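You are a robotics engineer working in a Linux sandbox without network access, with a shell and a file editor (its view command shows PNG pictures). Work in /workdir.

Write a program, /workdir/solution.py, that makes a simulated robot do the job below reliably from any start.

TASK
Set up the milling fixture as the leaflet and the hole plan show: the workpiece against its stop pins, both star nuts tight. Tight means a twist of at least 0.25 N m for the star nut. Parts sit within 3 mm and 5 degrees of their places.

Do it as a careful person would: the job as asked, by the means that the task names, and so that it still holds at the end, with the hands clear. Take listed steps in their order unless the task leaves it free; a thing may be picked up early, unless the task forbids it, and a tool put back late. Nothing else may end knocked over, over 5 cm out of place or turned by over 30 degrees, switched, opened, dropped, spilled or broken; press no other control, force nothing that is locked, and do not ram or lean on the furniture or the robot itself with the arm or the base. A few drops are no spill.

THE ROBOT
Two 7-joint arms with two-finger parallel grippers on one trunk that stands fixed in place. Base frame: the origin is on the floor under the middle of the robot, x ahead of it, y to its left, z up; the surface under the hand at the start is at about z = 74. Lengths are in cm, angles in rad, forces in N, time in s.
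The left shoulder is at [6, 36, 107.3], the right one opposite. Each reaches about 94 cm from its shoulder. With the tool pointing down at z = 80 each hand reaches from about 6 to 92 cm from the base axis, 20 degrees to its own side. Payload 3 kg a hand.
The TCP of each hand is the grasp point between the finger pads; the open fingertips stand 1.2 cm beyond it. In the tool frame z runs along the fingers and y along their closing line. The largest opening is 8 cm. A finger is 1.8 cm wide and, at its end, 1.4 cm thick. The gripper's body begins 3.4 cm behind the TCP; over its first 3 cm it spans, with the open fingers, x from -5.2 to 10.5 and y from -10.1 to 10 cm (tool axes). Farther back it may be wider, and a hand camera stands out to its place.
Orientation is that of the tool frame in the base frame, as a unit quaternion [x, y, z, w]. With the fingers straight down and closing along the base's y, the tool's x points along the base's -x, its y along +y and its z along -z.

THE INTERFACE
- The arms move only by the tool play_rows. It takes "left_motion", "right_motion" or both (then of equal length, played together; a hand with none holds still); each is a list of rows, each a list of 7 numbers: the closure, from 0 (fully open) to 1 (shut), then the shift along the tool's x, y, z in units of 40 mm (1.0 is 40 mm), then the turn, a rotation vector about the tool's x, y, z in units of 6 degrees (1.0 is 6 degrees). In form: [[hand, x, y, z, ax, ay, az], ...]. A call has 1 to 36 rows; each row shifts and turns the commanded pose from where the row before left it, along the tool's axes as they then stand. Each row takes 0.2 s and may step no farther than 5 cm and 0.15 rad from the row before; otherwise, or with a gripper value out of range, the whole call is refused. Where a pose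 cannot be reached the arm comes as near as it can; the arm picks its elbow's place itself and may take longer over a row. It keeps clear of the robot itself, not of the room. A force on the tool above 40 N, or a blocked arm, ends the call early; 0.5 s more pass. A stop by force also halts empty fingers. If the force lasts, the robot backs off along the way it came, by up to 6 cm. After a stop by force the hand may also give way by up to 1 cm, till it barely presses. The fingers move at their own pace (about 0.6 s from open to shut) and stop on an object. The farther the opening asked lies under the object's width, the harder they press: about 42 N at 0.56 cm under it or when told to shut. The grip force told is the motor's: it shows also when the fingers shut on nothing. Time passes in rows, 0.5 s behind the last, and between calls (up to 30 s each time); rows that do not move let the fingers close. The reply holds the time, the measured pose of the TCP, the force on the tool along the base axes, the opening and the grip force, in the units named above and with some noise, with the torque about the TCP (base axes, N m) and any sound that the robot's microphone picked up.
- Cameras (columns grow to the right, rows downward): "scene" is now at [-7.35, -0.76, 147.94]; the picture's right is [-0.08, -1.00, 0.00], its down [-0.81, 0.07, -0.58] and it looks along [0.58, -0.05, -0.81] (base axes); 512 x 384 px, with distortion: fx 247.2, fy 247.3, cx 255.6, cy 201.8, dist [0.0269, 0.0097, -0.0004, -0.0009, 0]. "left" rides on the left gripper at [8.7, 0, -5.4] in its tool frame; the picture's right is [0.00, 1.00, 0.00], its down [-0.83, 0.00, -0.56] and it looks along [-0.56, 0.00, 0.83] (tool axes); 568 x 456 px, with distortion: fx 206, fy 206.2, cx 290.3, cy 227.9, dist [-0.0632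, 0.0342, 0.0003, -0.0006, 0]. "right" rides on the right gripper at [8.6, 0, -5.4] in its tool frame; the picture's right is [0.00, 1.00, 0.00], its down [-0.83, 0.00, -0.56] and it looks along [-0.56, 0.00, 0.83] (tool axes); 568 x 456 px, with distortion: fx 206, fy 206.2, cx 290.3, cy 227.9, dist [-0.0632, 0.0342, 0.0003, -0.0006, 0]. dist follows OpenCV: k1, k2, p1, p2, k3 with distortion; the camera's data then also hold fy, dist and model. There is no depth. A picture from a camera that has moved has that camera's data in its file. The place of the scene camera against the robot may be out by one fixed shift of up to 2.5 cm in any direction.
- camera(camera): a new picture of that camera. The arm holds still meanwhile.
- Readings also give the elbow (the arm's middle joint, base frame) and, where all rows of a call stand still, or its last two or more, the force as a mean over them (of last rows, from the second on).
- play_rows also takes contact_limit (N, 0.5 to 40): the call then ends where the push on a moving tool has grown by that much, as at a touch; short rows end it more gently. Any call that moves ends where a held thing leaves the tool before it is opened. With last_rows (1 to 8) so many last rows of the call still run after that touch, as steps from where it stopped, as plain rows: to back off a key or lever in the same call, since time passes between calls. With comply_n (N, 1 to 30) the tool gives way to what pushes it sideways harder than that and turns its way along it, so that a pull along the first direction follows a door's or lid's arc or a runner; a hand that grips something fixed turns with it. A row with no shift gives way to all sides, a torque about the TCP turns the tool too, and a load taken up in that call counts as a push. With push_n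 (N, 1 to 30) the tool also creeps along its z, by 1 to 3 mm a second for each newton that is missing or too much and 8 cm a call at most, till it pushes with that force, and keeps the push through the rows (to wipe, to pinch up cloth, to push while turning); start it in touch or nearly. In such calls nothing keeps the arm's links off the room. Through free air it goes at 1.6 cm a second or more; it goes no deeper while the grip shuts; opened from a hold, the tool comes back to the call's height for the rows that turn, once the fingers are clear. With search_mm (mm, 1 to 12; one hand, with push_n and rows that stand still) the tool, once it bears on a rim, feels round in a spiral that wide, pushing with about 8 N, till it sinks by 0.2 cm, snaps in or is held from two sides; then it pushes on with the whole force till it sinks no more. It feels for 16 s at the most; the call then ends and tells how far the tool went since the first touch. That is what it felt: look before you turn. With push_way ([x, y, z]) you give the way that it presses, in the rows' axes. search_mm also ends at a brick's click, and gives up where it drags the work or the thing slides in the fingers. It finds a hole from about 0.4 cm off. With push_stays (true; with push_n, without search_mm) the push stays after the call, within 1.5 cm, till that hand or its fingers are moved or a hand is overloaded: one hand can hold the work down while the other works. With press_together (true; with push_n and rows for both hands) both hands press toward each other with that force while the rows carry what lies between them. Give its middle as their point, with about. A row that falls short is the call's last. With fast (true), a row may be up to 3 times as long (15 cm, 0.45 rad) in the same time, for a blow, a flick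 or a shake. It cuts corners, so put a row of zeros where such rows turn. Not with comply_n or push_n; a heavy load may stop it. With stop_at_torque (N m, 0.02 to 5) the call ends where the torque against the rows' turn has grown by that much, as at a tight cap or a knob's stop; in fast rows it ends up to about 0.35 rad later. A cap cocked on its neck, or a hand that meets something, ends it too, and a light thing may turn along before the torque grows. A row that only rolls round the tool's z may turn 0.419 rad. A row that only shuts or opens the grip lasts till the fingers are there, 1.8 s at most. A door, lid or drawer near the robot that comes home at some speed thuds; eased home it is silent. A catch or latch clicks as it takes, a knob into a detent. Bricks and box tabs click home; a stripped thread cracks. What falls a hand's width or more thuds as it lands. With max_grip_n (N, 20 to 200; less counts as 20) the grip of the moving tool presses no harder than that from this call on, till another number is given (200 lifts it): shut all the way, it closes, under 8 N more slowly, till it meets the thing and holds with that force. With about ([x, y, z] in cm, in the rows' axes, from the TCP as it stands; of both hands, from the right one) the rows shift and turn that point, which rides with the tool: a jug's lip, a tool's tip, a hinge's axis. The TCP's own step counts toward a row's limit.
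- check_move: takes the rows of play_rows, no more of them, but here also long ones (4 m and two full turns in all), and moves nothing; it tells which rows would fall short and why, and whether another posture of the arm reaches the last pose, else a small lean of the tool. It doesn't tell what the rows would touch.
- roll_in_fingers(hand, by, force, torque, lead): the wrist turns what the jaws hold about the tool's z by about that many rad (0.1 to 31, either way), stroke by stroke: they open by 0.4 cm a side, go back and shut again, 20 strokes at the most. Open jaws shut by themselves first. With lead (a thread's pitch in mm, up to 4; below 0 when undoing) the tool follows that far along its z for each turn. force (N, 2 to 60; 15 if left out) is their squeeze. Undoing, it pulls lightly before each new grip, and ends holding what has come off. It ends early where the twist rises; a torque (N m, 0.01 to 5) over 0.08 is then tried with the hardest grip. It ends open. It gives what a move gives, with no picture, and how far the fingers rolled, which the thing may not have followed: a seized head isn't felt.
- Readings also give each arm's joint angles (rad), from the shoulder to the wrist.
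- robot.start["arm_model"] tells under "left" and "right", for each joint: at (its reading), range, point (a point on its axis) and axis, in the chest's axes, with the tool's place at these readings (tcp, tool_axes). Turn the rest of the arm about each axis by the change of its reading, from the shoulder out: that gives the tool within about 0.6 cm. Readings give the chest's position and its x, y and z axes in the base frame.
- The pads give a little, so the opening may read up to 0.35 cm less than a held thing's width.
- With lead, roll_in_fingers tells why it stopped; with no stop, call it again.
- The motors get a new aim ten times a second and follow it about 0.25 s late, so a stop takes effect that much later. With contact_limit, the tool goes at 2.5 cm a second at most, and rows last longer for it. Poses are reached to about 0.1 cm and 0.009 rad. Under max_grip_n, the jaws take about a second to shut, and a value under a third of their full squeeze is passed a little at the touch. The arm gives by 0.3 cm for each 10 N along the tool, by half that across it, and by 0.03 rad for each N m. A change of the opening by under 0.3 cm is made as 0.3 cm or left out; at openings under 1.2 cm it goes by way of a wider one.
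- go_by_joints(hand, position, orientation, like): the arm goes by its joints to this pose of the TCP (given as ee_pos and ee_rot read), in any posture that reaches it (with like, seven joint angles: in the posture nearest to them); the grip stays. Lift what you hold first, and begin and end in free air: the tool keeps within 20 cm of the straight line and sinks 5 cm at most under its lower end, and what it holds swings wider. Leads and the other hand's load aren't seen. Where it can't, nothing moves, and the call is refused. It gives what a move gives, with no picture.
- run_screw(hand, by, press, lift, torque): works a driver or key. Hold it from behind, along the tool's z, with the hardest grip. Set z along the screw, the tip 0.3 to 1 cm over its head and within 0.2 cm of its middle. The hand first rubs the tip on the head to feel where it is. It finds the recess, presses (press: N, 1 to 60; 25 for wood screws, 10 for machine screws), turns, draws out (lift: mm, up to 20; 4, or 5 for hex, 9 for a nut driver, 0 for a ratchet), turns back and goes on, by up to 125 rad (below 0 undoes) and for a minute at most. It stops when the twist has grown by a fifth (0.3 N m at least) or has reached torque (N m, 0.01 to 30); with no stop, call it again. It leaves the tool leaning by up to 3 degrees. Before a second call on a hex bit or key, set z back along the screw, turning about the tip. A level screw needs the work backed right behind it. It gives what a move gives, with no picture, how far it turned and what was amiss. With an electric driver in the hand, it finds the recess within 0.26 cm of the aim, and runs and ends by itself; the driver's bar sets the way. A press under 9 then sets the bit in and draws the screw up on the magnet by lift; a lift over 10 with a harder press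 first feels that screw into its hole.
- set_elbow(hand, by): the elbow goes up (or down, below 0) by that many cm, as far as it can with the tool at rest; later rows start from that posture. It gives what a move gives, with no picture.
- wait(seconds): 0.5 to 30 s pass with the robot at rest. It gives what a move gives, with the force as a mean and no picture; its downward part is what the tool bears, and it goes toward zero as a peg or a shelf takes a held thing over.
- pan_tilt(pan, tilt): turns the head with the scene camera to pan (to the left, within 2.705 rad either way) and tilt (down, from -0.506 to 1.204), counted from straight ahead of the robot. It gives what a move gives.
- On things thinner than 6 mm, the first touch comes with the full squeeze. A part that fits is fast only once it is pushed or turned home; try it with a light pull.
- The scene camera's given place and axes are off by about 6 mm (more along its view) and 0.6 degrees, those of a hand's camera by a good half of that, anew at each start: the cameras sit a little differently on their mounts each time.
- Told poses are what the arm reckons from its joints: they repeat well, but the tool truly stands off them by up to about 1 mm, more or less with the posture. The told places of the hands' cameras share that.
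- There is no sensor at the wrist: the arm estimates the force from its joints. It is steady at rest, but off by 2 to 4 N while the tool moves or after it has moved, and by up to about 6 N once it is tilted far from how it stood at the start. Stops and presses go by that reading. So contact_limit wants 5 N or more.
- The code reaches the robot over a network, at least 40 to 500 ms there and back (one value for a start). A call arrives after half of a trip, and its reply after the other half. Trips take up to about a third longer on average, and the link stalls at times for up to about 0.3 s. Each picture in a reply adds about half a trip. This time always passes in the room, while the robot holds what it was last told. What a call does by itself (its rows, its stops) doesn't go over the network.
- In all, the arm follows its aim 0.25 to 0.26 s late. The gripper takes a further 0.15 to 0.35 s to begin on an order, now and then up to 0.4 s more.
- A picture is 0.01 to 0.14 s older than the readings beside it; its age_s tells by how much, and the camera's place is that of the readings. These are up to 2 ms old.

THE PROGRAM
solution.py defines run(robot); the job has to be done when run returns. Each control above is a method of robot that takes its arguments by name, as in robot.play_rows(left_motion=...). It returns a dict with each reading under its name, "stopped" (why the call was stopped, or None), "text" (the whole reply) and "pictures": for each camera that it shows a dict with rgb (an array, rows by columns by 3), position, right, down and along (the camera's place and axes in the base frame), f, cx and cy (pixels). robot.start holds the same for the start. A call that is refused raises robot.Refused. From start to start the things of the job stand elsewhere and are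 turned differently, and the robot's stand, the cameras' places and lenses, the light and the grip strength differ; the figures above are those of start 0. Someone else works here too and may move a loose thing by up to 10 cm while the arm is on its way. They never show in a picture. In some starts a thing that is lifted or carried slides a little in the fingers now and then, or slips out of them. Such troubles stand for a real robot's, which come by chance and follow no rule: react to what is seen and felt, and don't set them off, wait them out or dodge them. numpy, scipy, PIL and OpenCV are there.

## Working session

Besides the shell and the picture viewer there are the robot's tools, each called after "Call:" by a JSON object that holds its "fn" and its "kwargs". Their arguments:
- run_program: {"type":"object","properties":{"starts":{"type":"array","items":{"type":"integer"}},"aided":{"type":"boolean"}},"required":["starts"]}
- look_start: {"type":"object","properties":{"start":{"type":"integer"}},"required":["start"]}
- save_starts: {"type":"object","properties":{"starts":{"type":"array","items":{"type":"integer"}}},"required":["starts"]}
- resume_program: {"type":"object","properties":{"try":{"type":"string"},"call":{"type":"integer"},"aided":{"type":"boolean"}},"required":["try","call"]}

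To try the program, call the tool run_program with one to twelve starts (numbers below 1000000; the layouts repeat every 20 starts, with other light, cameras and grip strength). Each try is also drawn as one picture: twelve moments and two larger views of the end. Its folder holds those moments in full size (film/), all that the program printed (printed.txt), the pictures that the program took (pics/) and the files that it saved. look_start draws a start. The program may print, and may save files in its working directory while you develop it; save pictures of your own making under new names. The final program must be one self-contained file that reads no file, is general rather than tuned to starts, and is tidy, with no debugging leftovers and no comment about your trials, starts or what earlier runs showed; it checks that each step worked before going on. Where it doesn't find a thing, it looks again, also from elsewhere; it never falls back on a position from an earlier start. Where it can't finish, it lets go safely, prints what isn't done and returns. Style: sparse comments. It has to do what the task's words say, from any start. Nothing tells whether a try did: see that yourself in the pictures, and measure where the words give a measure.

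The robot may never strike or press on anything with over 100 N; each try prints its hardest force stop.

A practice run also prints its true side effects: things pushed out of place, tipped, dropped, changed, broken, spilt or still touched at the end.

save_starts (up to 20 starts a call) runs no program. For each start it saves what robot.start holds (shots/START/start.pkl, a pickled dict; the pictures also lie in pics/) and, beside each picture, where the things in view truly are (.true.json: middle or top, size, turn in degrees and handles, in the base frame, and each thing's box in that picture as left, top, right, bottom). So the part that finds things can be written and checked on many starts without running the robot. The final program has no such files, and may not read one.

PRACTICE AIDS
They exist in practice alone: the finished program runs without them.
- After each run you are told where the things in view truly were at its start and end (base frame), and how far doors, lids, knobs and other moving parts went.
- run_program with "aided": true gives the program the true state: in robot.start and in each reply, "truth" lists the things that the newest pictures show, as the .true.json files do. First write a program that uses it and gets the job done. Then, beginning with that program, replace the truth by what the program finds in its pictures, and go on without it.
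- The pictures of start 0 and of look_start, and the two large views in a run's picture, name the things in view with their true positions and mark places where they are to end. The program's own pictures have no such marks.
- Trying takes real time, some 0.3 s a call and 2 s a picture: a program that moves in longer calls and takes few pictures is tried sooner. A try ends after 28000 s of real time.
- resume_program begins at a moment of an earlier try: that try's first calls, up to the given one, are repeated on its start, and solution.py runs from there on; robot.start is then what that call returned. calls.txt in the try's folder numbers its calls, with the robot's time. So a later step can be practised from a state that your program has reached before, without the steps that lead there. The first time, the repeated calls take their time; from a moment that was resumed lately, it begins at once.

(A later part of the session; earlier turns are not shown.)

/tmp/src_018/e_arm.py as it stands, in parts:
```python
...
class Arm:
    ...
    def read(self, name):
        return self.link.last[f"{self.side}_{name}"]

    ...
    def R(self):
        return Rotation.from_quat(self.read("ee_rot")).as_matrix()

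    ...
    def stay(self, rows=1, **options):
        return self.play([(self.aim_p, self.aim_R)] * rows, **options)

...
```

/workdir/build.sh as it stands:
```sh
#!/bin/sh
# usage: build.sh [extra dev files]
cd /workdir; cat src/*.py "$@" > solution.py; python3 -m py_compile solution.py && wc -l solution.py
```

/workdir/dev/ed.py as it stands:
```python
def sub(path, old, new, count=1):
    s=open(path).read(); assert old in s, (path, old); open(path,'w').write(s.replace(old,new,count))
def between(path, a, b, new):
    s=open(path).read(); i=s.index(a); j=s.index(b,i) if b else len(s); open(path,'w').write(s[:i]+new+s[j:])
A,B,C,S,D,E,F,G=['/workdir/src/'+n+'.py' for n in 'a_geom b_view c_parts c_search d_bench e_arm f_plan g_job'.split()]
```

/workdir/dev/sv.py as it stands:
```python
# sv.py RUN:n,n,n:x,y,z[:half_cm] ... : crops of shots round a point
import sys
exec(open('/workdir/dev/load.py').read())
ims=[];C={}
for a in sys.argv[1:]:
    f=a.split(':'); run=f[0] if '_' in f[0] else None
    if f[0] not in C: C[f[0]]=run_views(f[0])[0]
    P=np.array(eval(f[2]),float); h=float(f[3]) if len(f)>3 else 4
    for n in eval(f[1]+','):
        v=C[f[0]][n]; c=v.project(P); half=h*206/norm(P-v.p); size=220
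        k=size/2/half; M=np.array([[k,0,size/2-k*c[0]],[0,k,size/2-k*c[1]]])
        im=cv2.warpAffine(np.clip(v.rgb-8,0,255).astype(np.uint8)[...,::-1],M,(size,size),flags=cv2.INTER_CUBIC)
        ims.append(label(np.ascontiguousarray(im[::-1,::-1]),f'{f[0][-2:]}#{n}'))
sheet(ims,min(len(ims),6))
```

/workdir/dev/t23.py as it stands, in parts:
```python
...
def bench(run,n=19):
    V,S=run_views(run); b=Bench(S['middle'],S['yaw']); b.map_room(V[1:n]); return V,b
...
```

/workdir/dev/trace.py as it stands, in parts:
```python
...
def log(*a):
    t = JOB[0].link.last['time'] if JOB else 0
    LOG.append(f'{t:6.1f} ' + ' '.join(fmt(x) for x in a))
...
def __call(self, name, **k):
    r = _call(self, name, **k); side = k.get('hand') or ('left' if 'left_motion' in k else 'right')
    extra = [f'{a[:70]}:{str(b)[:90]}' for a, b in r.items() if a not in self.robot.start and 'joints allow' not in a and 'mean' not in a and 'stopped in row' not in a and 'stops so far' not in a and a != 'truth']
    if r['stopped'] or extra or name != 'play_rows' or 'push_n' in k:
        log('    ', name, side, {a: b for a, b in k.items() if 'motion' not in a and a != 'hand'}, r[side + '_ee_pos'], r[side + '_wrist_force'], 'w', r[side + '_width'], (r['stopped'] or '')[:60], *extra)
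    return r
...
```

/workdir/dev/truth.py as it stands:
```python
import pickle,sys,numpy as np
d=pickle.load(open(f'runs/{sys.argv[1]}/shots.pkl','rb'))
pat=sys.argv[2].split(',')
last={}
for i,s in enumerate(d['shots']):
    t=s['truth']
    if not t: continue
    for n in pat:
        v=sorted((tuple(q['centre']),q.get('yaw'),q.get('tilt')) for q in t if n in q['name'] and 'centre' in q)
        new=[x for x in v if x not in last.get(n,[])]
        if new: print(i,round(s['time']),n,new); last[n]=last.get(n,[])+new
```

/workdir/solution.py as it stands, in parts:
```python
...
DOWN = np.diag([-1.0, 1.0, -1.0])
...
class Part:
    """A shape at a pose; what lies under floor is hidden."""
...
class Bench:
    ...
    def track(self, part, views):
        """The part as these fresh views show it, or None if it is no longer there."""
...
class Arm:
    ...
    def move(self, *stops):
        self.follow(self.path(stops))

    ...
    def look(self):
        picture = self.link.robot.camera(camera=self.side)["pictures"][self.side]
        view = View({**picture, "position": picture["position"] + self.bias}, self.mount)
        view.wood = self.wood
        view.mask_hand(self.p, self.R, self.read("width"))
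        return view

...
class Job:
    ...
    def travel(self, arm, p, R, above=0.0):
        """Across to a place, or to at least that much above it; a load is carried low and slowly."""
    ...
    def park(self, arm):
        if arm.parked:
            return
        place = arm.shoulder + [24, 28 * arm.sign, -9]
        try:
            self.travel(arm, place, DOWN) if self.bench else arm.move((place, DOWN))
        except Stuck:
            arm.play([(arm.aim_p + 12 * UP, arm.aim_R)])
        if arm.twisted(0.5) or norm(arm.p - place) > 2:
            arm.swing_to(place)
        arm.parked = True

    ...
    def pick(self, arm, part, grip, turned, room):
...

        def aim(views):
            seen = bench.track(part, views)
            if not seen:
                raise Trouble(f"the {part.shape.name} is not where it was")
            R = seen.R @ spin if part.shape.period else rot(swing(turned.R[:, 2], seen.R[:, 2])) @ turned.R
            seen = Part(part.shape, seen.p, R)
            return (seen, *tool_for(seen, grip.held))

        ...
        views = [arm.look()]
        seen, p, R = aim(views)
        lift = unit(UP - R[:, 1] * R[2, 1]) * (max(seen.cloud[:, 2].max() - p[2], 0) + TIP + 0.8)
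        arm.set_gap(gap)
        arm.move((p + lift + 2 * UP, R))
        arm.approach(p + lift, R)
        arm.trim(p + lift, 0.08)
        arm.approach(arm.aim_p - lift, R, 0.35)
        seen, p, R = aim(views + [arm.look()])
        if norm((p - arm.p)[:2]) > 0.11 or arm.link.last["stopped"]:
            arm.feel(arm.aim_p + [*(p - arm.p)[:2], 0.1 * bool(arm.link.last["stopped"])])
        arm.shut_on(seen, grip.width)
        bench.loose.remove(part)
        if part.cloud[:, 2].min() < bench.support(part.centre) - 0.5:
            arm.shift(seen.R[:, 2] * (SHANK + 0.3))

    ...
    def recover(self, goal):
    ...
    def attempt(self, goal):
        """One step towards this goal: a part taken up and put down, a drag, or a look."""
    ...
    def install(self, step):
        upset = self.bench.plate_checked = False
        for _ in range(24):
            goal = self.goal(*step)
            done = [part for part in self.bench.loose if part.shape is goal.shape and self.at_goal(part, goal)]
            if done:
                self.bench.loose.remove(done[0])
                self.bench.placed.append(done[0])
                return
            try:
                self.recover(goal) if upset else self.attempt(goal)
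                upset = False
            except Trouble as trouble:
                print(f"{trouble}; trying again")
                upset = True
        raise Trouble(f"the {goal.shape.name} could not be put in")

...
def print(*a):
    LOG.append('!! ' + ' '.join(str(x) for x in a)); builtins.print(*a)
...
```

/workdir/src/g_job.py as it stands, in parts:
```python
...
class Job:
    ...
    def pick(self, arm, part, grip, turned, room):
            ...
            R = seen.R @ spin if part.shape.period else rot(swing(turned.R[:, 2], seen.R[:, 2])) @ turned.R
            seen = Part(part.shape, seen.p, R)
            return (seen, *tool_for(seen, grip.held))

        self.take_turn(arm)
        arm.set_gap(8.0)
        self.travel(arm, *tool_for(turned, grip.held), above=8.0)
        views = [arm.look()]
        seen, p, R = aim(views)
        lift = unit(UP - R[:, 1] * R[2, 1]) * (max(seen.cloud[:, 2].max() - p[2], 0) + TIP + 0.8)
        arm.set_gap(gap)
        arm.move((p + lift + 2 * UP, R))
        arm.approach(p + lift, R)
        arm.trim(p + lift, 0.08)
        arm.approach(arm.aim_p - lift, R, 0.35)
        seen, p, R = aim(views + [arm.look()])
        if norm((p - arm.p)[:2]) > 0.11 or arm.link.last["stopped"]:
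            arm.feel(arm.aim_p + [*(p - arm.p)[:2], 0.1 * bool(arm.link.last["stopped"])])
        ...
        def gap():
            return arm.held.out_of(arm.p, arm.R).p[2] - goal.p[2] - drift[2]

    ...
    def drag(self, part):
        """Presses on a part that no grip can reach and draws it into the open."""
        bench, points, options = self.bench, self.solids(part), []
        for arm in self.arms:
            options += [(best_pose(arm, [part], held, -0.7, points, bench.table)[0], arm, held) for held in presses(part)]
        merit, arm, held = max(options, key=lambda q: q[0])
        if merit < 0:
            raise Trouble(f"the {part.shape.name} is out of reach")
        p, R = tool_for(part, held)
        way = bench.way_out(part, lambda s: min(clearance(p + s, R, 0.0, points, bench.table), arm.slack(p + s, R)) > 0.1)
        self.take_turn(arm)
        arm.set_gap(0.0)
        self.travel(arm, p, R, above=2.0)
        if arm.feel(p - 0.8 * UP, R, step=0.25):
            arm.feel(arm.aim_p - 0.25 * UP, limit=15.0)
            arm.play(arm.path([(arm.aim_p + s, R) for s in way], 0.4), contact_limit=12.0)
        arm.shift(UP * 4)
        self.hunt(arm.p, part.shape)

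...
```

```bash
cd /workdir && python3 - <<'E'
exec(open('dev/ed.py').read())
between(G,'''            if entry and gap() > 0.3:''','''            if gap() < home:''','''            rim = math.inf
            while entry and 0.3 < gap() < rim - 0.5:
                arm.stay(10, push_n=8.0, push_way=(-arm.R[2]).tolist())
                rim = gap()
                if rim > home:
                    arm.stay(2, push_n=8.0, search_mm=3.5, push_way=(-arm.R[2]).tolist())
''')
E
python3 dev/truth.py 019_start103 clamp; W=200 ./lv 019_start103 '535.4' 16; grep -n '> ' runs/019_start107/log.txt | grep -v 'lower\|install\|pick\|run_down' | cut -c1-120
```

```text
0 5 clamp [((58.4, -40.2, 74.6), -69.0, 0), ((66.9, -23.8, 74.6), -87.0, 0)]
76 417 clamp [((55.3, 9.6, 85.2), 90.0, 0)]
77 420 clamp [((55.3, 9.5, 83.2), 90.0, 1)]
78 434 clamp [((55.5, 9.3, 85.2), 90.0, 1)]
79 437 clamp [((55.3, 9.4, 83.2), 90.0, 1)]
80 448 clamp [((55.4, 9.3, 85.2), 90.0, 1)]
81 451 clamp [((55.4, 9.4, 83.2), 90.0, 1)]
82 466 clamp [((47.4, -21.6, 78.4), 90.0, 1)]
83 481 clamp [((47.4, -21.6, 74.6), 90.0, 0)]
92 535 clamp [((39.9, -18.0, 74.6), 72.0, 0)]
99 568 clamp [((39.7, -18.0, 74.6), 72.0, 0)]
100 573 clamp [((55.4, 9.3, 85.4), 90.0, 0)]
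101 576 clamp [((55.4, 9.3, 83.4), 90.0, 0)]
102 586 clamp [((55.4, 9.3, 79.8), 90.0, 0)]
103 605 clamp [((62.5, -23.8, 74.6), -87.0, 0)]
109 629 clamp [((62.3, -23.8, 74.6), -87.0, 0)]
110 633 clamp [((55.5, -9.3, 85.4), -90.0, 0)]
111 635 clamp [((55.4, -9.3, 83.3), -90.0, 0)]
112 652 clamp [((55.4, -9.3, 79.8), -90.0, 0)]
 535.4 track (#91 #92) None
!! the strap clamp is not where it was
 537.0 > hunt [47.36 -21.77 75.57] strap clamp
 553.0 update (#93 #94 #95 #96) (strap clamp) 
 553.0 > pick right <strap clamp [39.71 -18.24 74.05] t0 h72 s0.78 e0.88r> grip([0.00 0.00 1.45] c0.00 u0) <strap clamp [39.71 -18.24 74.05] t0 h72> 2.03
 560.5 track (#97) <strap clamp [39.70 -18.22 74.05] t0 h72 s0.77 e0.82r>
 566.3 track (#97 #98) <strap clamp [39.70 -18.22 74.04] t0 h72 s0.76 e0.81r>
 568.5 shut_on R(y72 l0) 2.77 <strap clamp [-0.06 -0.00 1.46] t180 h180> <strap clamp [-0.10 0.08 1.45] t180 h180 s0.00 e0.61>
 568.5 > lower right <strap clamp [55.43 9.06 79.27] t0 h90> 3.00 True
 581.5 right {contact_limit:7.00} (55.46 9.13 80.63) (1.50 0.40 1.40) w 2.77 TOUCH r17
 581.5 lower <strap clamp [55.52 9.11 79.24] t0 h90> R(y90 l0) q (0.33 0.80 0.46 1.70 -0.48 0.76 -0.55)
 585.6 at_goal True <strap clamp [55.36 9.06 79.27] t0 h90 s0.74 e0.76> [-0.07 -0.01 -0.00]
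 585.6 > install (strap clamp C8 3.00)
 585.6 > drag <strap clamp [66.79 -23.44 74.05] t0 h-87 s0.72 e0.81r>
 594.6 right {contact_limit:7.00} (66.72 -23.38 76.45) (0.30 -0.70 1.60) w 0.00 TOUCH r22
 599.9 > hunt [62.21 -23.54 80.23] strap clamp
2:          <workpiece [44.09 -48.78 74.00] t0 h91 s0.73 e0.73r> 
3:          <strap clamp [67.67 -25.24 74.01] t0 h-91 s0.74 e0.85r> 
4:          <strap clamp [53.92 -37.64 74.02] t0 h118 s0.73 e0.82r> 
5:          <washer [41.85 -36.30 74.03] t0 h2 s0.80 e0.81r> 
6:          <washer [70.10 -55.90 74.02] t0 h-2 s0.76 e0.77r> 
7:          <star nut [55.50 -52.49 74.00] t0 h41 s0.68 e0.85r> 
8:          <tool setter [40.30 36.44 74.04] t0 h1 s0.71 e0.79r> 
9:          <rest pad [40.12 -3.36 74.05] t0 h-4 s0.76 e0.84r> 
10:          <rest pad [45.15 23.51 74.09] t0 h-1 s0.75 e0.81r> 
11:          <rest pad [40.24 5.83 74.07] t0 h2 s0.73 e0.82r> 
12:          <star nut [66.39 -48.99 74.00] t0 h44 s0.59 e0.83r> 
13:          <stop pin [64.23 10.24 74.05] t0 h-3 s0.66 e0.67r> 
14:          <heel post [40.31 -10.79 74.06] t0 h-10 s0.63 e0.73r> 
15:          <heel post [66.39 23.86 74.07] t0 h2 s0.63 e0.72r> 
16:          <datum ball [47.18 35.11 74.06] t0 h0 s0.61 e0.69r> 
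17:          <stop pin [44.97 13.35 74.04] t0 h3 s0.60 e0.60r> 
24:  99.4   shut_on R(y15 l14) 1.68 <rest pad [-0.82 0.00 3.03] t166 h-180 s0.00 e0.00> <rest pad [-0.87 0.01 3.02] t165
33: 118.1   at_goal True <rest pad [55.48 -9.06 74.74] t0 h-89 s0.80 e0.83> [-0.01 -0.03 0.00]
34: 118.1   at_goal True <rest pad [55.48 -9.06 74.74] t0 h-89 s0.80 e0.83> [-0.01 -0.03 0.00]
39: 136.2   shut_on R(y45 l0) 1.68 <rest pad [0.07 0.00 2.95] t180 h180 s0.00 e0.00> <rest pad [0.06 0.05 2.97] t180 h18
48: 150.4   at_goal True <rest pad [52.49 -14.99 74.74] t0 h-91 s0.79 e0.83> [-0.00 0.04 -0.00]
49: 150.4   at_goal True <rest pad [52.49 -14.99 74.74] t0 h-91 s0.79 e0.83> [-0.00 0.04 -0.00]
54: 162.3   shut_on R(y-15 l15) 1.68 <rest pad [-0.79 -0.00 2.98] t165 h180 s0.00 e0.00> <rest pad [-0.85 -0.05 2.98] t1
63: 180.3   at_goal True <rest pad [55.47 -20.99 74.74] t0 h-90 s0.79 e0.82> [-0.02 0.04 -0.00]
64: 180.3   at_goal True <rest pad [55.47 -20.99 74.74] t0 h-90 s0.79 e0.82> [-0.02 0.04 -0.00]
69: 192.1   shut_on R(y45 l12) 2.04 <stop pin [0.74 0.00 3.57] t168 h-180 s0.00 e0.00> <stop pin [0.78 0.03 3.52] t167 h
78: 210.1   at_goal True <stop pin [52.51 -6.02 74.74] t0 h-90 s0.51 e0.53> [0.02 0.01 0.00]
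79: 210.1   at_goal True <stop pin [52.51 -6.02 74.74] t0 h-90 s0.51 e0.53> [0.02 0.01 0.00]
84: 220.1   shut_on R(y0 l0) 2.02 <stop pin [0.00 -0.00 4.04] t180 h-180 s0.00 e0.00> <stop pin [-0.02 -0.04 4.02] t179 
93: 236.8   at_goal True <stop pin [58.50 -9.06 74.74] t0 h-89 s0.63 e0.67> [0.02 -0.04 0.00]
94: 236.8   at_goal True <stop pin [58.50 -9.06 74.74] t0 h-89 s0.63 e0.67> [0.02 -0.04 0.00]
99: 248.6   shut_on R(y30 l0) 2.02 <stop pin [0.09 0.00 4.16] t180 h-180 s0.00 e0.00> <stop pin [0.05 0.04 4.15] t180 h-
108: 266.4   at_goal True <stop pin [58.50 -21.01 74.74] t0 h-89 s0.61 e0.64> [0.01 0.01 -0.00]
109: 266.4   at_goal True <stop pin [58.50 -21.01 74.74] t0 h-89 s0.61 e0.64> [0.01 0.01 -0.00]
114: 277.3   shut_on R(y91 l0) 5.59 <workpiece [0.01 -0.00 1.51] t180 h-180 s0.00 e0.00> <workpiece [0.03 0.09 1.49] t18
126: 309.2   at_goal True <workpiece [54.73 -14.91 77.44] t0 h-90 s0.69 e0.71> [0.10 0.07 -0.00]
127: 309.2   at_goal True <workpiece [54.73 -14.91 77.44] t0 h-90 s0.69 e0.71> [0.10 0.07 -0.00]
132: 320.2   shut_on R(y120 l0) 2.14 <heel post [-0.03 -0.00 4.70] t180 h180 s0.00 e0.00> <heel post [-0.05 0.10 4.69] t
141: 335.4   at_goal True <heel post [55.47 -3.01 74.74] t0 h-91 s0.36 e0.65> [-0.02 0.01 0.00]
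142: 335.4   at_goal True <heel post [55.47 -3.01 74.74] t0 h-91 s0.36 e0.65> [-0.02 0.01 0.00]
147: 348.6   shut_on R(y-135 l26) 2.14 <heel post [-1.90 -0.00 3.94] t154 h-180 s0.00 e0.00> <heel post [-1.92 -0.01 3.9
158: 377.4   at_goal True <heel post [55.49 -27.03 74.74] t0 h-90 s0.70 e0.74> [0.00 -0.01 0.00]
159: 377.4   at_goal True <heel post [55.49 -27.03 74.74] t0 h-90 s0.70 e0.74> [0.00 -0.01 0.00]
164: 391.8   shut_on R(y118 l0) 2.76 <strap clamp [0.05 -0.00 1.53] t180 h180 s0.00 e0.00> <strap clamp [-0.01 0.11 1.49
175: 412.2   at_goal True <strap clamp [55.43 -6.01 79.24] t0 h90 s0.69 e0.70> [-0.05 0.01 -0.00]
176: 412.2   at_goal True <strap clamp [55.43 -6.01 79.24] t0 h90 s0.69 e0.70> [-0.05 0.01 -0.00]
178: 412.2 > drag <strap clamp [67.67 -25.24 74.01] t0 h-91 s0.74 e0.85r>
181: 424.7 > hunt [68.49 -25.48 80.38] strap clamp
183:          <strap clamp [67.67 -25.42 74.01] t0 h-92 s0.78 e0.78r> 
184:          <washer [41.85 -36.30 74.03] t0 h2 s0.80 e0.81r> 
185:          <washer [70.10 -55.90 74.02] t0 h-2 s0.76 e0.77r> 
186:          <star nut [55.50 -52.49 74.00] t0 h41 s0.68 e0.85r> 
187:          <tool setter [40.30 36.44 74.04] t0 h1 s0.71 e0.79r> 
188:          <star nut [66.39 -48.99 74.00] t0 h44 s0.59 e0.83r> 
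190: 438.1 > drag <strap clamp [67.67 -25.42 74.01] t0 h-92 s0.78 e0.78r>
193: 456.6 > hunt [68.44 -27.87 80.36] strap clamp
196:          <strap clamp [67.78 -27.76 74.00] t0 h-93 s0.77 e0.80r> 
197:          <washer [41.85 -36.30 74.03] t0 h2 s0.80 e0.81r> 
198:          <washer [70.10 -55.90 74.02] t0 h-2 s0.76 e0.77r> 
199:          <star nut [55.50 -52.49 74.00] t0 h41 s0.68 e0.85r> 
200:          <tool setter [40.30 36.44 74.04] t0 h1 s0.71 e0.79r> 
201:          <star nut [66.39 -48.99 74.00] t0 h44 s0.59 e0.83r> 
203: 485.1 > drag <strap clamp [67.78 -27.76 74.00] t0 h-93 s0.77 e0.80r>
206: 504.4 > hunt [68.68 -28.12 80.40] strap clamp
208:          <strap clamp [67.83 -28.04 74.02] t0 h-93 s0.77 e0.78r> 
209:          <washer [41.85 -36.30 74.03] t0 h2 s0.80 e0.81r> 
210:          <washer [70.10 -55.90 74.02] t0 h-2 s0.76 e0.77r> 
211:          <star nut [55.50 -52.49 74.00] t0 h41 s0.68 e0.85r> 
212:          <tool setter [40.30 36.44 74.04] t0 h1 s0.71 e0.79r> 
213:          <star nut [66.39 -48.99 74.00] t0 h44 s0.59 e0.83r> 
215: 517.8 > drag <strap clamp [67.83 -28.04 74.02] t0 h-93 s0.77 e0.78r>
218: 535.3 > hunt [68.64 -28.32 80.34] strap clamp
220:          <strap clamp [67.85 -28.36 74.02] t0 h-93 s0.78 e0.79r> 
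221:          <washer [41.85 -36.30 74.03] t0 h2 s0.80 e0.81r> 
222:          <washer [70.10 -55.90 74.02] t0 h-2 s0.76 e0.77r> 
223:          <star nut [55.50 -52.49 74.00] t0 h41 s0.68 e0.85r> 
224:          <tool setter [40.30 36.44 74.04] t0 h1 s0.71 e0.79r> 
225:          <star nut [66.39 -48.99 74.00] t0 h44 s0.59 e0.83r> 
227: 548.7 > drag <strap clamp [67.85 -28.36 74.02] t0 h-93 s0.78 e0.79r>
230: 566.4 > hunt [68.71 -29.04 80.44] strap clamp
232:          <strap clamp [67.85 -28.91 74.01] t0 h-94 s0.80 e0.81r> 
233:          <washer [41.85 -36.30 74.03] t0 h2 s0.80 e0.81r> 
234:          <washer [70.10 -55.90 74.02] t0 h-2 s0.76 e0.77r> 
235:          <star nut [55.50 -52.49 74.00] t0 h41 s0.68 e0.85r> 
236:          <tool setter [40.30 36.44 74.04] t0 h1 s0.71 e0.79r> 
237:          <star nut [66.39 -48.99 74.00] t0 h44 s0.59 e0.83r> 
239: 579.9 > drag <strap clamp [67.85 -28.91 74.01] t0 h-94 s0.80 e0.81r>
242: 597.8 > hunt [68.67 -30.17 80.41] strap clamp
244:          <strap clamp [67.93 -29.61 74.02] t0 h-94 s0.78 e0.78r> 
245:          <washer [41.85 -36.30 74.03] t0 h2 s0.80 e0.81r> 
246:          <washer [70.10 -55.90 74.02] t0 h-2 s0.76 e0.77r> 
247:          <star nut [55.50 -52.49 74.00] t0 h41 s0.68 e0.85r> 
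248:          <tool setter [40.30 36.44 74.04] t0 h1 s0.71 e0.79r> 
249:          <star nut [66.39 -48.99 74.00] t0 h44 s0.59 e0.83r> 
251: 611.2 > drag <strap clamp [67.93 -29.61 74.02] t0 h-94 s0.78 e0.78r>
254: 628.3 > hunt [68.79 -29.96 80.44] strap clamp
256:          <strap clamp [67.95 -29.72 74.02] t0 h-94 s0.79 e0.80r> 
257:          <washer [41.85 -36.30 74.03] t0 h2 s0.80 e0.81r> 
258:          <washer [70.10 -55.90 74.02] t0 h-2 s0.76 e0.77r> 
259:          <star nut [55.50 -52.49 74.00] t0 h41 s0.68 e0.85r> 
260:          <tool setter [40.30 36.44 74.04] t0 h1 s0.71 e0.79r> 
261:          <star nut [66.39 -48.99 74.00] t0 h44 s0.59 e0.83r> 
263: 641.8 > drag <strap clamp [67.95 -29.72 74.02] t0 h-94 s0.79 e0.80r>
266: 660.6 > hunt [68.34 -33.08 80.31] strap clamp
269:          <strap clamp [67.59 -32.39 74.00] t0 h-96 s0.78 e0.81r> 
270:          <washer [41.85 -36.30 74.03] t0 h2 s0.80 e0.81r> 
271:          <washer [70.10 -55.90 74.02] t0 h-2 s0.76 e0.77r> 
272:          <star nut [55.50 -52.49 74.00] t0 h41 s0.68 e0.85r> 
273:          <tool setter [40.30 36.44 74.04] t0 h1 s0.71 e0.79r> 
274:          <star nut [66.39 -48.99 74.00] t0 h44 s0.59 e0.83r> 
279: 704.5   shut_on R(y84 l0) 2.76 <strap clamp [0.01 0.00 1.43] t180 h0 s0.00 e0.00> <strap clamp [-0.03 0.11 1.46] t1
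288: 718.6   at_goal True <strap clamp [55.39 -23.97 79.22] t0 h-90 s0.76 e0.79> [-0.10 0.06 -0.01]
289: 718.6   at_goal True <strap clamp [55.39 -23.97 79.22] t0 h-90 s0.76 e0.79> [-0.10 0.06 -0.01]
294: 729.6   shut_on R(y30 l0) 2.50 <washer [0.03 -0.00 1.42] t180 h-180 s0.00 e0.00> <washer [0.01 0.02 1.41] t179 h-18
303: 748.5   at_goal True <washer [55.55 -5.98 80.44] t0 h90 s0.63 e0.65> [0.06 0.04 0.00]
304: 748.5   at_goal True <washer [55.55 -5.98 80.44] t0 h90 s0.63 e0.65> [0.06 0.04 0.00]
309: 758.8   shut_on R(y45 l0) 2.50 <washer [0.02 0.00 1.36] t180 h-180 s0.00 e0.00> <washer [-0.01 0.03 1.34] t179 h-18
318: 772.6   at_goal True <washer [55.41 -24.03 80.44] t0 h-90 s0.70 e0.73> [-0.07 -0.01 0.00]
319: 772.6   at_goal True <washer [55.41 -24.03 80.44] t0 h-90 s0.70 e0.73> [-0.07 -0.01 0.00]
324: 783.3   shut_on R(y41 l0) 3.43 <star nut [-0.02 -0.00 2.42] t180 h-180 s0.00 e0.00> <star nut [-0.06 0.07 2.42] t18
337: 959.7   at_goal True <star nut [55.50 -6.02 81.24] t0 h14 s0.77 e0.79> [0.01 0.01 0.00]
338: 959.7   at_goal True <star nut [55.50 -6.02 81.24] t0 h14 s0.77 e0.79> [0.01 0.01 0.00]
343: 970.7   shut_on R(y-16 l0) 3.43 <star nut [0.00 -0.00 2.31] t180 h-180 s0.00 e0.00> <star nut [-0.00 -0.03 2.30] t1
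356:1150.0   at_goal True <star nut [55.46 -24.03 81.23] t0 h14 s0.80 e0.83> [-0.03 -0.01 -0.00]
357:1150.0   at_goal True <star nut [55.46 -24.03 81.23] t0 h14 s0.80 e0.83> [-0.03 -0.01 -0.00]
362:1166.0   shut_on R(y-0 l0) 2.62 <tool setter [0.00 0.00 5.00] t180 h180 s0.00 e0.00> <tool setter [-0.01 -0.00 4.99]
371:1183.6   at_goal True <tool setter [49.43 -24.07 74.73] t0 h-90 s0.54 e0.77> [-0.06 -0.04 -0.01]
372:1183.6   at_goal True <tool setter [49.43 -24.07 74.73] t0 h-90 s0.54 e0.77> [-0.06 -0.04 -0.01]
377:1196.9   shut_on R(y-150 l11) 1.90 <datum ball [0.57 0.00 3.08] t169 h180 s0.00 e0.00> <datum ball [0.54 0.02 3.06] 
387:1216.5   at_goal True <datum ball [61.45 -3.05 74.73] t0 h-90 s0.66 e0.73> [-0.03 -0.02 -0.00]
388:1216.5   at_goal True <datum ball [61.45 -3.05 74.73] t0 h-90 s0.66 e0.73> [-0.03 -0.02 -0.00]
```

```bash
cd /workdir && grep 'contact_limit:12\|contact_limit:15' runs/019_start107/log.txt | cut -c1-260 | sed 's/play_rows//;s/  */ /g' | head -5; grep -A2 '> drag' runs/019_start107/log.txt | grep 'limit:7' | cut -c1-110 | head -3; python3 dev/sv.py 019_start107:79,80,81,82:67.7,-25.4,74.6:10
```

```text
 423.6 right {contact_limit:12.00} (68.53 -25.60 76.64) (0.00 -1.30 3.80) w 0.00 stopped in row 3 (right hand): the force on the tool changed
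 455.7 right {contact_limit:12.00} (68.51 -27.89 76.64) (-1.70 0.00 2.90) w 0.00 stopped in row 9 (right hand): the force on the tool changed
 503.3 right {contact_limit:12.00} (68.71 -28.20 76.63) (1.30 -1.60 4.70) w 0.00 stopped in row 3 (right hand): the force on the tool changed
 534.4 right {contact_limit:12.00} (68.75 -28.38 76.64) (0.50 -2.20 3.30) w 0.00 stopped in row 3 (right hand): the force on the tool changed
 565.4 right {contact_limit:12.00} (68.74 -29.07 76.64) (1.00 0.60 3.60) w 0.00 stopped in row 4 (right hand): the force on the tool changed
 421.5      play_rows right {contact_limit:7.00} (68.47 -25.32 76.62) (-0.10 0.00 1.00) w 0.00 stopped in row 
 452.3      play_rows right {contact_limit:7.00} (68.46 -25.40 76.62) (0.80 0.10 0.80) w 0.00 stopped in row 2
 501.1      play_rows right {contact_limit:7.00} (68.60 -27.85 76.66) (0.40 -0.10 1.80) w 0.00 stopped in row 
```

View /workdir/v/a.png

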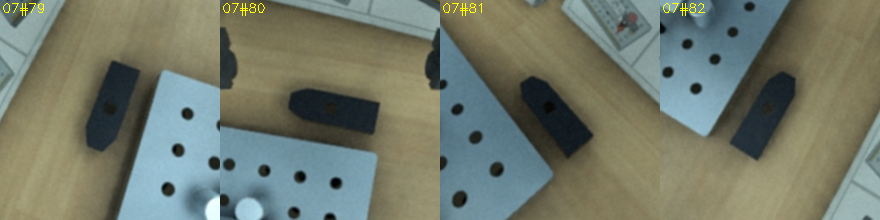

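```bash
cd /workdir && grep -n 'contact_limit.: 12\|contact_limit=12' runs/019_start107/calls.txt | head -3 | cut -c1-600; sed -n 1,3p runs/019_start107/calls.txt | cut -c1-300; awk '$2>=419 && $2<426' runs/019_start107/calls.txt | cut -c1-300 | head; grep 'contact_limit:12' runs/019_start107/log.txt | cut -c1-400 | head -2;  grep -h 'contact_limit:12' runs/01[89]*/log.txt | grep -c changed; grep -h '> drag' runs/01[89]*/log.txt | wc -l
```

```text
1 3.4 s play_rows
2 5.4 s play_rows
3 5.6 s camera
265 421.5 s play_rows
266 422.4 s play_rows
267 423.6 s play_rows
268 424.7 s play_rows
 423.6      play_rows right {contact_limit:12.00} (68.53 -25.60 76.64) (0.00 -1.30 3.80) w 0.00 stopped in row 3 (right hand): the force on the tool changed
 455.7      play_rows right {contact_limit:12.00} (68.51 -27.89 76.64) (-1.70 0.00 2.90) w 0.00 stopped in row 9 (right hand): the force on the tool changed
16
49
```

```bash
cd /workdir && sed -i 's/0.4), contact_limit=12.0)/0.4), contact_limit=18.0)/' src/g_job.py && grep -h -i -o 'sound[^:]*:[a-z ]*\|crack\|thud' runs/01[5-9]*/log.txt | sort | uniq -c; W=170 ./why 018_start85 'stop pin is not where' 5 9 3 | grep -v 'go_by\|swing' | head -40
```

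```text
      9 thud
 261.7 update (#47 #48 #49 #50) (stop pin) 
 261.7 > pick left <stop pin [43.65 14.07 77.26] t90 h54 s0.49 e0.50r> grip([0.30 0.00 0.40] c-0.40 u1) <stop pin [43.65 14.07 77.26] t90 h129 s0.00 e0.00> 2.04
 282.6 track (#51) <stop pin [43.59 14.03 77.26] t90 h66 s0.35 e0.40r>
 287.8 track (#51 #52) None
!! the stop pin is not where it was; trying again
 289.3 > hunt [43.88 13.83 77.59] stop pin
 302.4 update (#53 #54 #55 #56) (stop pin) 
 302.4 > pick left <stop pin [43.84 14.24 77.27] t90 h40 s0.63 e0.65r> grip([0.30 0.00 0.40] c-0.40 u1) <stop pin [43.84 14.24 77.27] t90 h-50 s0.00 e0.00> 2.04
 323.4 track (#57) <stop pin [43.82 14.22 77.27] t90 h41 s0.47 e0.53r>
 328.6 track (#57 #58) <stop pin [43.86 14.20 77.27] t90 h41 s0.51 e0.55r>
 329.9 shut_on R(y-49 l0) 0.86 <stop pin [0.27 -0.00 0.35] t90 h99 s0.00 e0.00> <stop pin [0.28 -0.01 0.38] t90 h122 s0.00 e0.37>
 329.9 > hand_over left
 333.6 slide #60 [-0.03 -0.00 -0.03] 0.06 0.49
 344.4 shut_on R(y91 l42) 2.00 <stop pin [-0.00 -0.00 3.33] t180 h-180 s0.00 e0.00> <stop pin [-0.13 0.00 3.31] t177 h-180 s0.00 e0.66>
--
 482.6 > pick left <stop pin [67.68 28.42 74.00] t0 h-0 s0.52 e0.53r> grip([0.00 0.00 4.10] c0.10 u0) <stop pin [67.68 28.42 74.00] t0 h0 s0.00 e0.00> 2.52
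 495.9 track (#84) <stop pin [67.60 28.58 74.00] t0 h0 s0.62 e0.65r>
 501.3 track (#84 #85) None
!! the stop pin is not where it was; trying again
 502.4 > hunt [67.59 28.53 78.09] stop pin
 515.1 update (#86 #87 #88 #89) (stop pin) 
 515.1 > pick left <stop pin [63.24 37.59 75.05] t90 h29 s0.51 e0.54r> grip([0.30 0.00 0.40] c-0.40 u1) <stop pin [63.24 37.59 75.05] t90 h117 s0.00 e0.00> 1.21
 529.9 track (#90) <stop pin [63.35 37.63 75.05] t90 h26 s0.47 e0.58r>
 534.9 track (#90 #91) None
!! the stop pin is not where it was; trying again
 536.2 > hunt [63.52 37.37 75.42] stop pin
 550.8 update (#92 #93 #94 #95) (stop pin) 
 550.8 > survey stop pin
 608.4 update (#96 #97 #98 #99 #100 #101 #102 #103 #104 #105 #106 #107 #108 #109 #110 #111 #112 #113 #114 #115) (stop pin) 
 608.4 > pick left <stop pin [63.27 37.64 75.06] t90 h-154 s0.53 e0.56r> grip([0.30 0.00 0.40] c-0.40 u1) <stop pin [63.27 37.64 75.06] t90 h-64 s0.00 e0.00> 1.11
 645.3 track (#116) <stop pin [63.33 37.64 75.06] t90 h-155 s0.40 e0.53r>
 651.1 track (#116 #117) None
!! the stop pin is not where it was; trying again
 652.5 > hunt [63.46 37.37 75.51] stop pin
```

```bash
cd /workdir && python3 dev/truth.py 018_start85 'stop pin' | awk '$2>480' | cut -c1-150 | head; W=170 ./lv 018_start85 '652.5' 22 | grep -v 'go_by\|swing'; python3 dev/sv.py 018_start85:86,87,90,91,116,117:63.3,37.6,75:5
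```

```text
83 483 stop pin [((53.5, 6.0, 76.6), 119.0, 0)]
85 501 stop pin [((64.1, 36.0, 75.1), -155.0, 90)]
122 696 stop pin [((64.0, 36.4, 75.0), -160.0, 90)]
144 830 stop pin [((63.5, 36.7, 75.0), -164.0, 90)]
150 858 stop pin [((63.5, 36.7, 75.0), -165.0, 90)]
151 863 stop pin [((42.6, 0.6, 85.6), -102.0, 45)]
152 868 stop pin [((42.5, 0.6, 85.6), -102.0, 45)]
154 887 stop pin [((42.5, 0.7, 85.6), -102.0, 45)]
155 891 stop pin [((53.4, -6.1, 81.4), -9.0, 3)]
156 893 stop pin [((53.5, -6.1, 78.5), -9.0, 3)]
 652.5 > hunt [63.46 37.37 75.51] stop pin
 667.4 update (#118 #119 #120 #121) (stop pin) 
 667.4 > drag <stop pin [63.25 37.64 75.06] t90 h-154 s0.60 e0.64r>
 683.5 left {contact_limit:7.00} (63.95 34.65 77.33) (-0.80 0.90 0.40) w 0.00 TOUCH r20
 688.0 > hunt [59.38 34.79 80.94] stop pin
 706.1 update (#122 #123 #124 #125) (stop pin) 
 706.1 > pick left <stop pin [63.39 38.10 75.07] t90 h-159 s0.62 e0.64r> grip([0.30 0.00 0.40] c-0.40 u1) <stop pin [63.39 38.10 75.07] t90 h-69> 0.98
 718.7 track (#126) <stop pin [63.48 38.11 75.07] t90 h-161 s0.49 e0.55r>
 724.5 track (#126 #127) None
!! the stop pin is not where it was
 725.7 > hunt [63.59 37.81 75.45] stop pin
 740.6 update (#128 #129 #130 #131) (stop pin) 
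 740.6 > pick left <stop pin [63.38 38.13 75.06] t90 h20 s0.60 e0.65r> grip([0.30 0.00 0.40] c-0.40 u1) <stop pin [63.38 38.13 75.06] t90 h110> 0.98
 749.9 track (#132) <stop pin [63.42 38.21 75.06] t90 h19 s0.44 e0.57r>
 755.0 track (#132 #133) None
!! the stop pin is not where it was
 756.3 > hunt [63.54 37.94 75.44] stop pin
 771.3 update (#134 #135 #136 #137) (stop pin) 
 771.3 > pick left <stop pin [63.38 38.12 75.06] t90 h20 s0.58 e0.61r> grip([0.30 0.00 0.40] c-0.40 u1) <stop pin [63.38 38.12 75.06] t90 h110> 0.98
 781.8 track (#138) <stop pin [63.49 38.13 75.06] t90 h19 s0.53 e0.64r>
 786.8 track (#138 #139) None
!! the stop pin is not where it was
```

View /workdir/v/a.png

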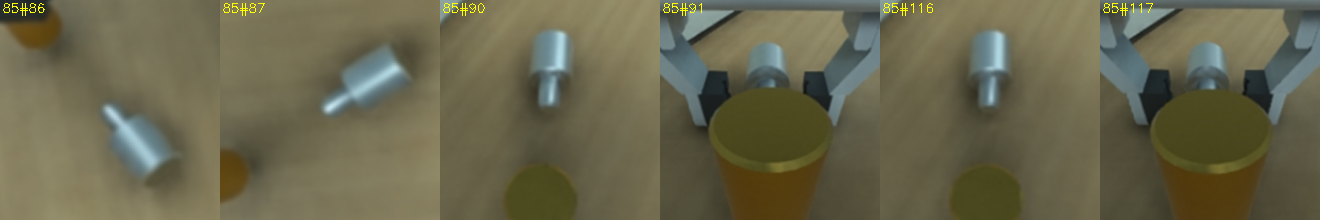

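```bash
cd /workdir && python3 - <<'E'
exec(open('dev/ed.py').read())
sub(G,'''        def aim(views):
            seen = bench.track(part, views)
''','''        def aim(views, otherwise=None):
            seen = bench.track(part, views) or otherwise
''')
sub(G,'''        seen, p, R = aim(views + [arm.look()])
''','''        seen, p, R = aim(views + [arm.look()], Part(part.shape, seen.p, seen.R @ spin.T) if self.misses > 1 else None)
''')
sub(G,'''            self.travel(arm, place, DOWN) if self.bench else arm.move((place, DOWN))
''','''            if self.bench:
                self.travel(arm, place, DOWN)
            else:
                arm.move((place, DOWN))
''')
sub(G,'''                self.recover(goal) if upset else self.attempt(goal)
''','''                if upset:
                    self.recover(goal)
                else:
                    self.attempt(goal)
''')
sub(G,'''        upset = self.bench.plate_checked = False
''','''        upset, self.bench.plate_checked = False, False
''')
E
./build.sh; python3 - <<'E'
import re,ast,collections
s=open('/workdir/solution.py').read()
words=collections.Counter(re.findall(r'[A-Za-z_]\w*',s))
t=ast.parse(s)
for n in ast.walk(t):
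    if isinstance(n,(ast.FunctionDef,ast.ClassDef)) and words[n.name]<2: print('unused def',n.name)
    if isinstance(n,ast.Name) and isinstance(n.ctx,ast.Store) and words[n.id]<2: print('unused name',n.id)
    if isinstance(n,ast.Attribute) and isinstance(n.ctx,ast.Store) and words[n.attr]<2: print('unused attr',n.attr)
    if isinstance(n,ast.alias) and words[(n.asname or n.name).split('.')[-1]]<2: print('unused import',n.name)
    if isinstance(n,ast.FunctionDef):
        loads={m.id for m in ast.walk(n) if isinstance(m,ast.Name) and isinstance(m.ctx,ast.Load)}
        for m in ast.walk(n):
            if isinstance(m,ast.Name) and isinstance(m.ctx,ast.Store) and m.id not in loads and m.id!='_': print('unused local',n.name,m.id)
        for a in n.args.args:
            if a.arg not in loads and a.arg!='self': print('unused arg',n.name,a.arg)
print(max(map(len,s.split('\n'))), sum(len(l)>140 for l in s.split('\n')), sum(len(l)>120 for l in s.split('\n')))
E
```

```text
1600 solution.py
152 10 50
```

```bash
cd /workdir && python3 - <<'E'
exec(open('dev/ed.py').read())
sub(G,'''        def aim(views, otherwise=None):
            seen = bench.track(part, views) or otherwise
''','''        def aim(seen):
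''')
sub(G,'''        seen, p, R = aim(views)
''','''        from_above = bench.track(part, views)
        seen, p, R = aim(from_above)
''')
sub(G,'''        seen, p, R = aim(views + [arm.look()], Part(part.shape, seen.p, seen.R @ spin.T) if self.misses > 1 else None)
''','''        seen, p, R = aim(bench.track(part, views + [arm.look()]) or (from_above if self.misses > 1 else None))
''')
E
cat > dev/rep.py <<'E'
import sys,glob,re
for f in sorted(glob.glob(f'/workdir/runs/{sys.argv[1]}_*/log.txt')):
    L=open(f).read().split('\n')
    c=lambda p: sum(p in l for l in L)
    print(f.split('/')[3], 'end',L[-1].split()[0], {k:c(p) for k,p in dict(drag='> drag',hunt='> hunt',survey='> survey',hand='> hand_over',down='> set_down',force='tool passed',thud='thud',short='out of reach',nogoal='at_goal False').items() if c(p)})
E
./build.sh dev/trace.py && python3 -c "import solution" && python3 dev/rep.py 019
```

```text
1694 solution.py
019_start100 end 971.9 {}
019_start101 end 1024.5 {'hunt': 2}
019_start102 end 898.7 {}
019_start103 end 1284.0 {'drag': 3, 'hunt': 6, 'hand': 1, 'down': 1}
019_start104 end 999.9 {}
019_start105 end 978.3 {}
019_start106 end 924.6 {}
019_start107 end 1224.0 {'drag': 8, 'hunt': 8}
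019_start108 end 1089.0 {'hunt': 1, 'hand': 2}
019_start109 end 1080.5 {'hunt': 3, 'hand': 3}
019_start110 end 1116.0 {'hunt': 2}
019_start111 end 1323.2 {'hunt': 4, 'survey': 1, 'hand': 3, 'down': 2, 'force': 1}
```

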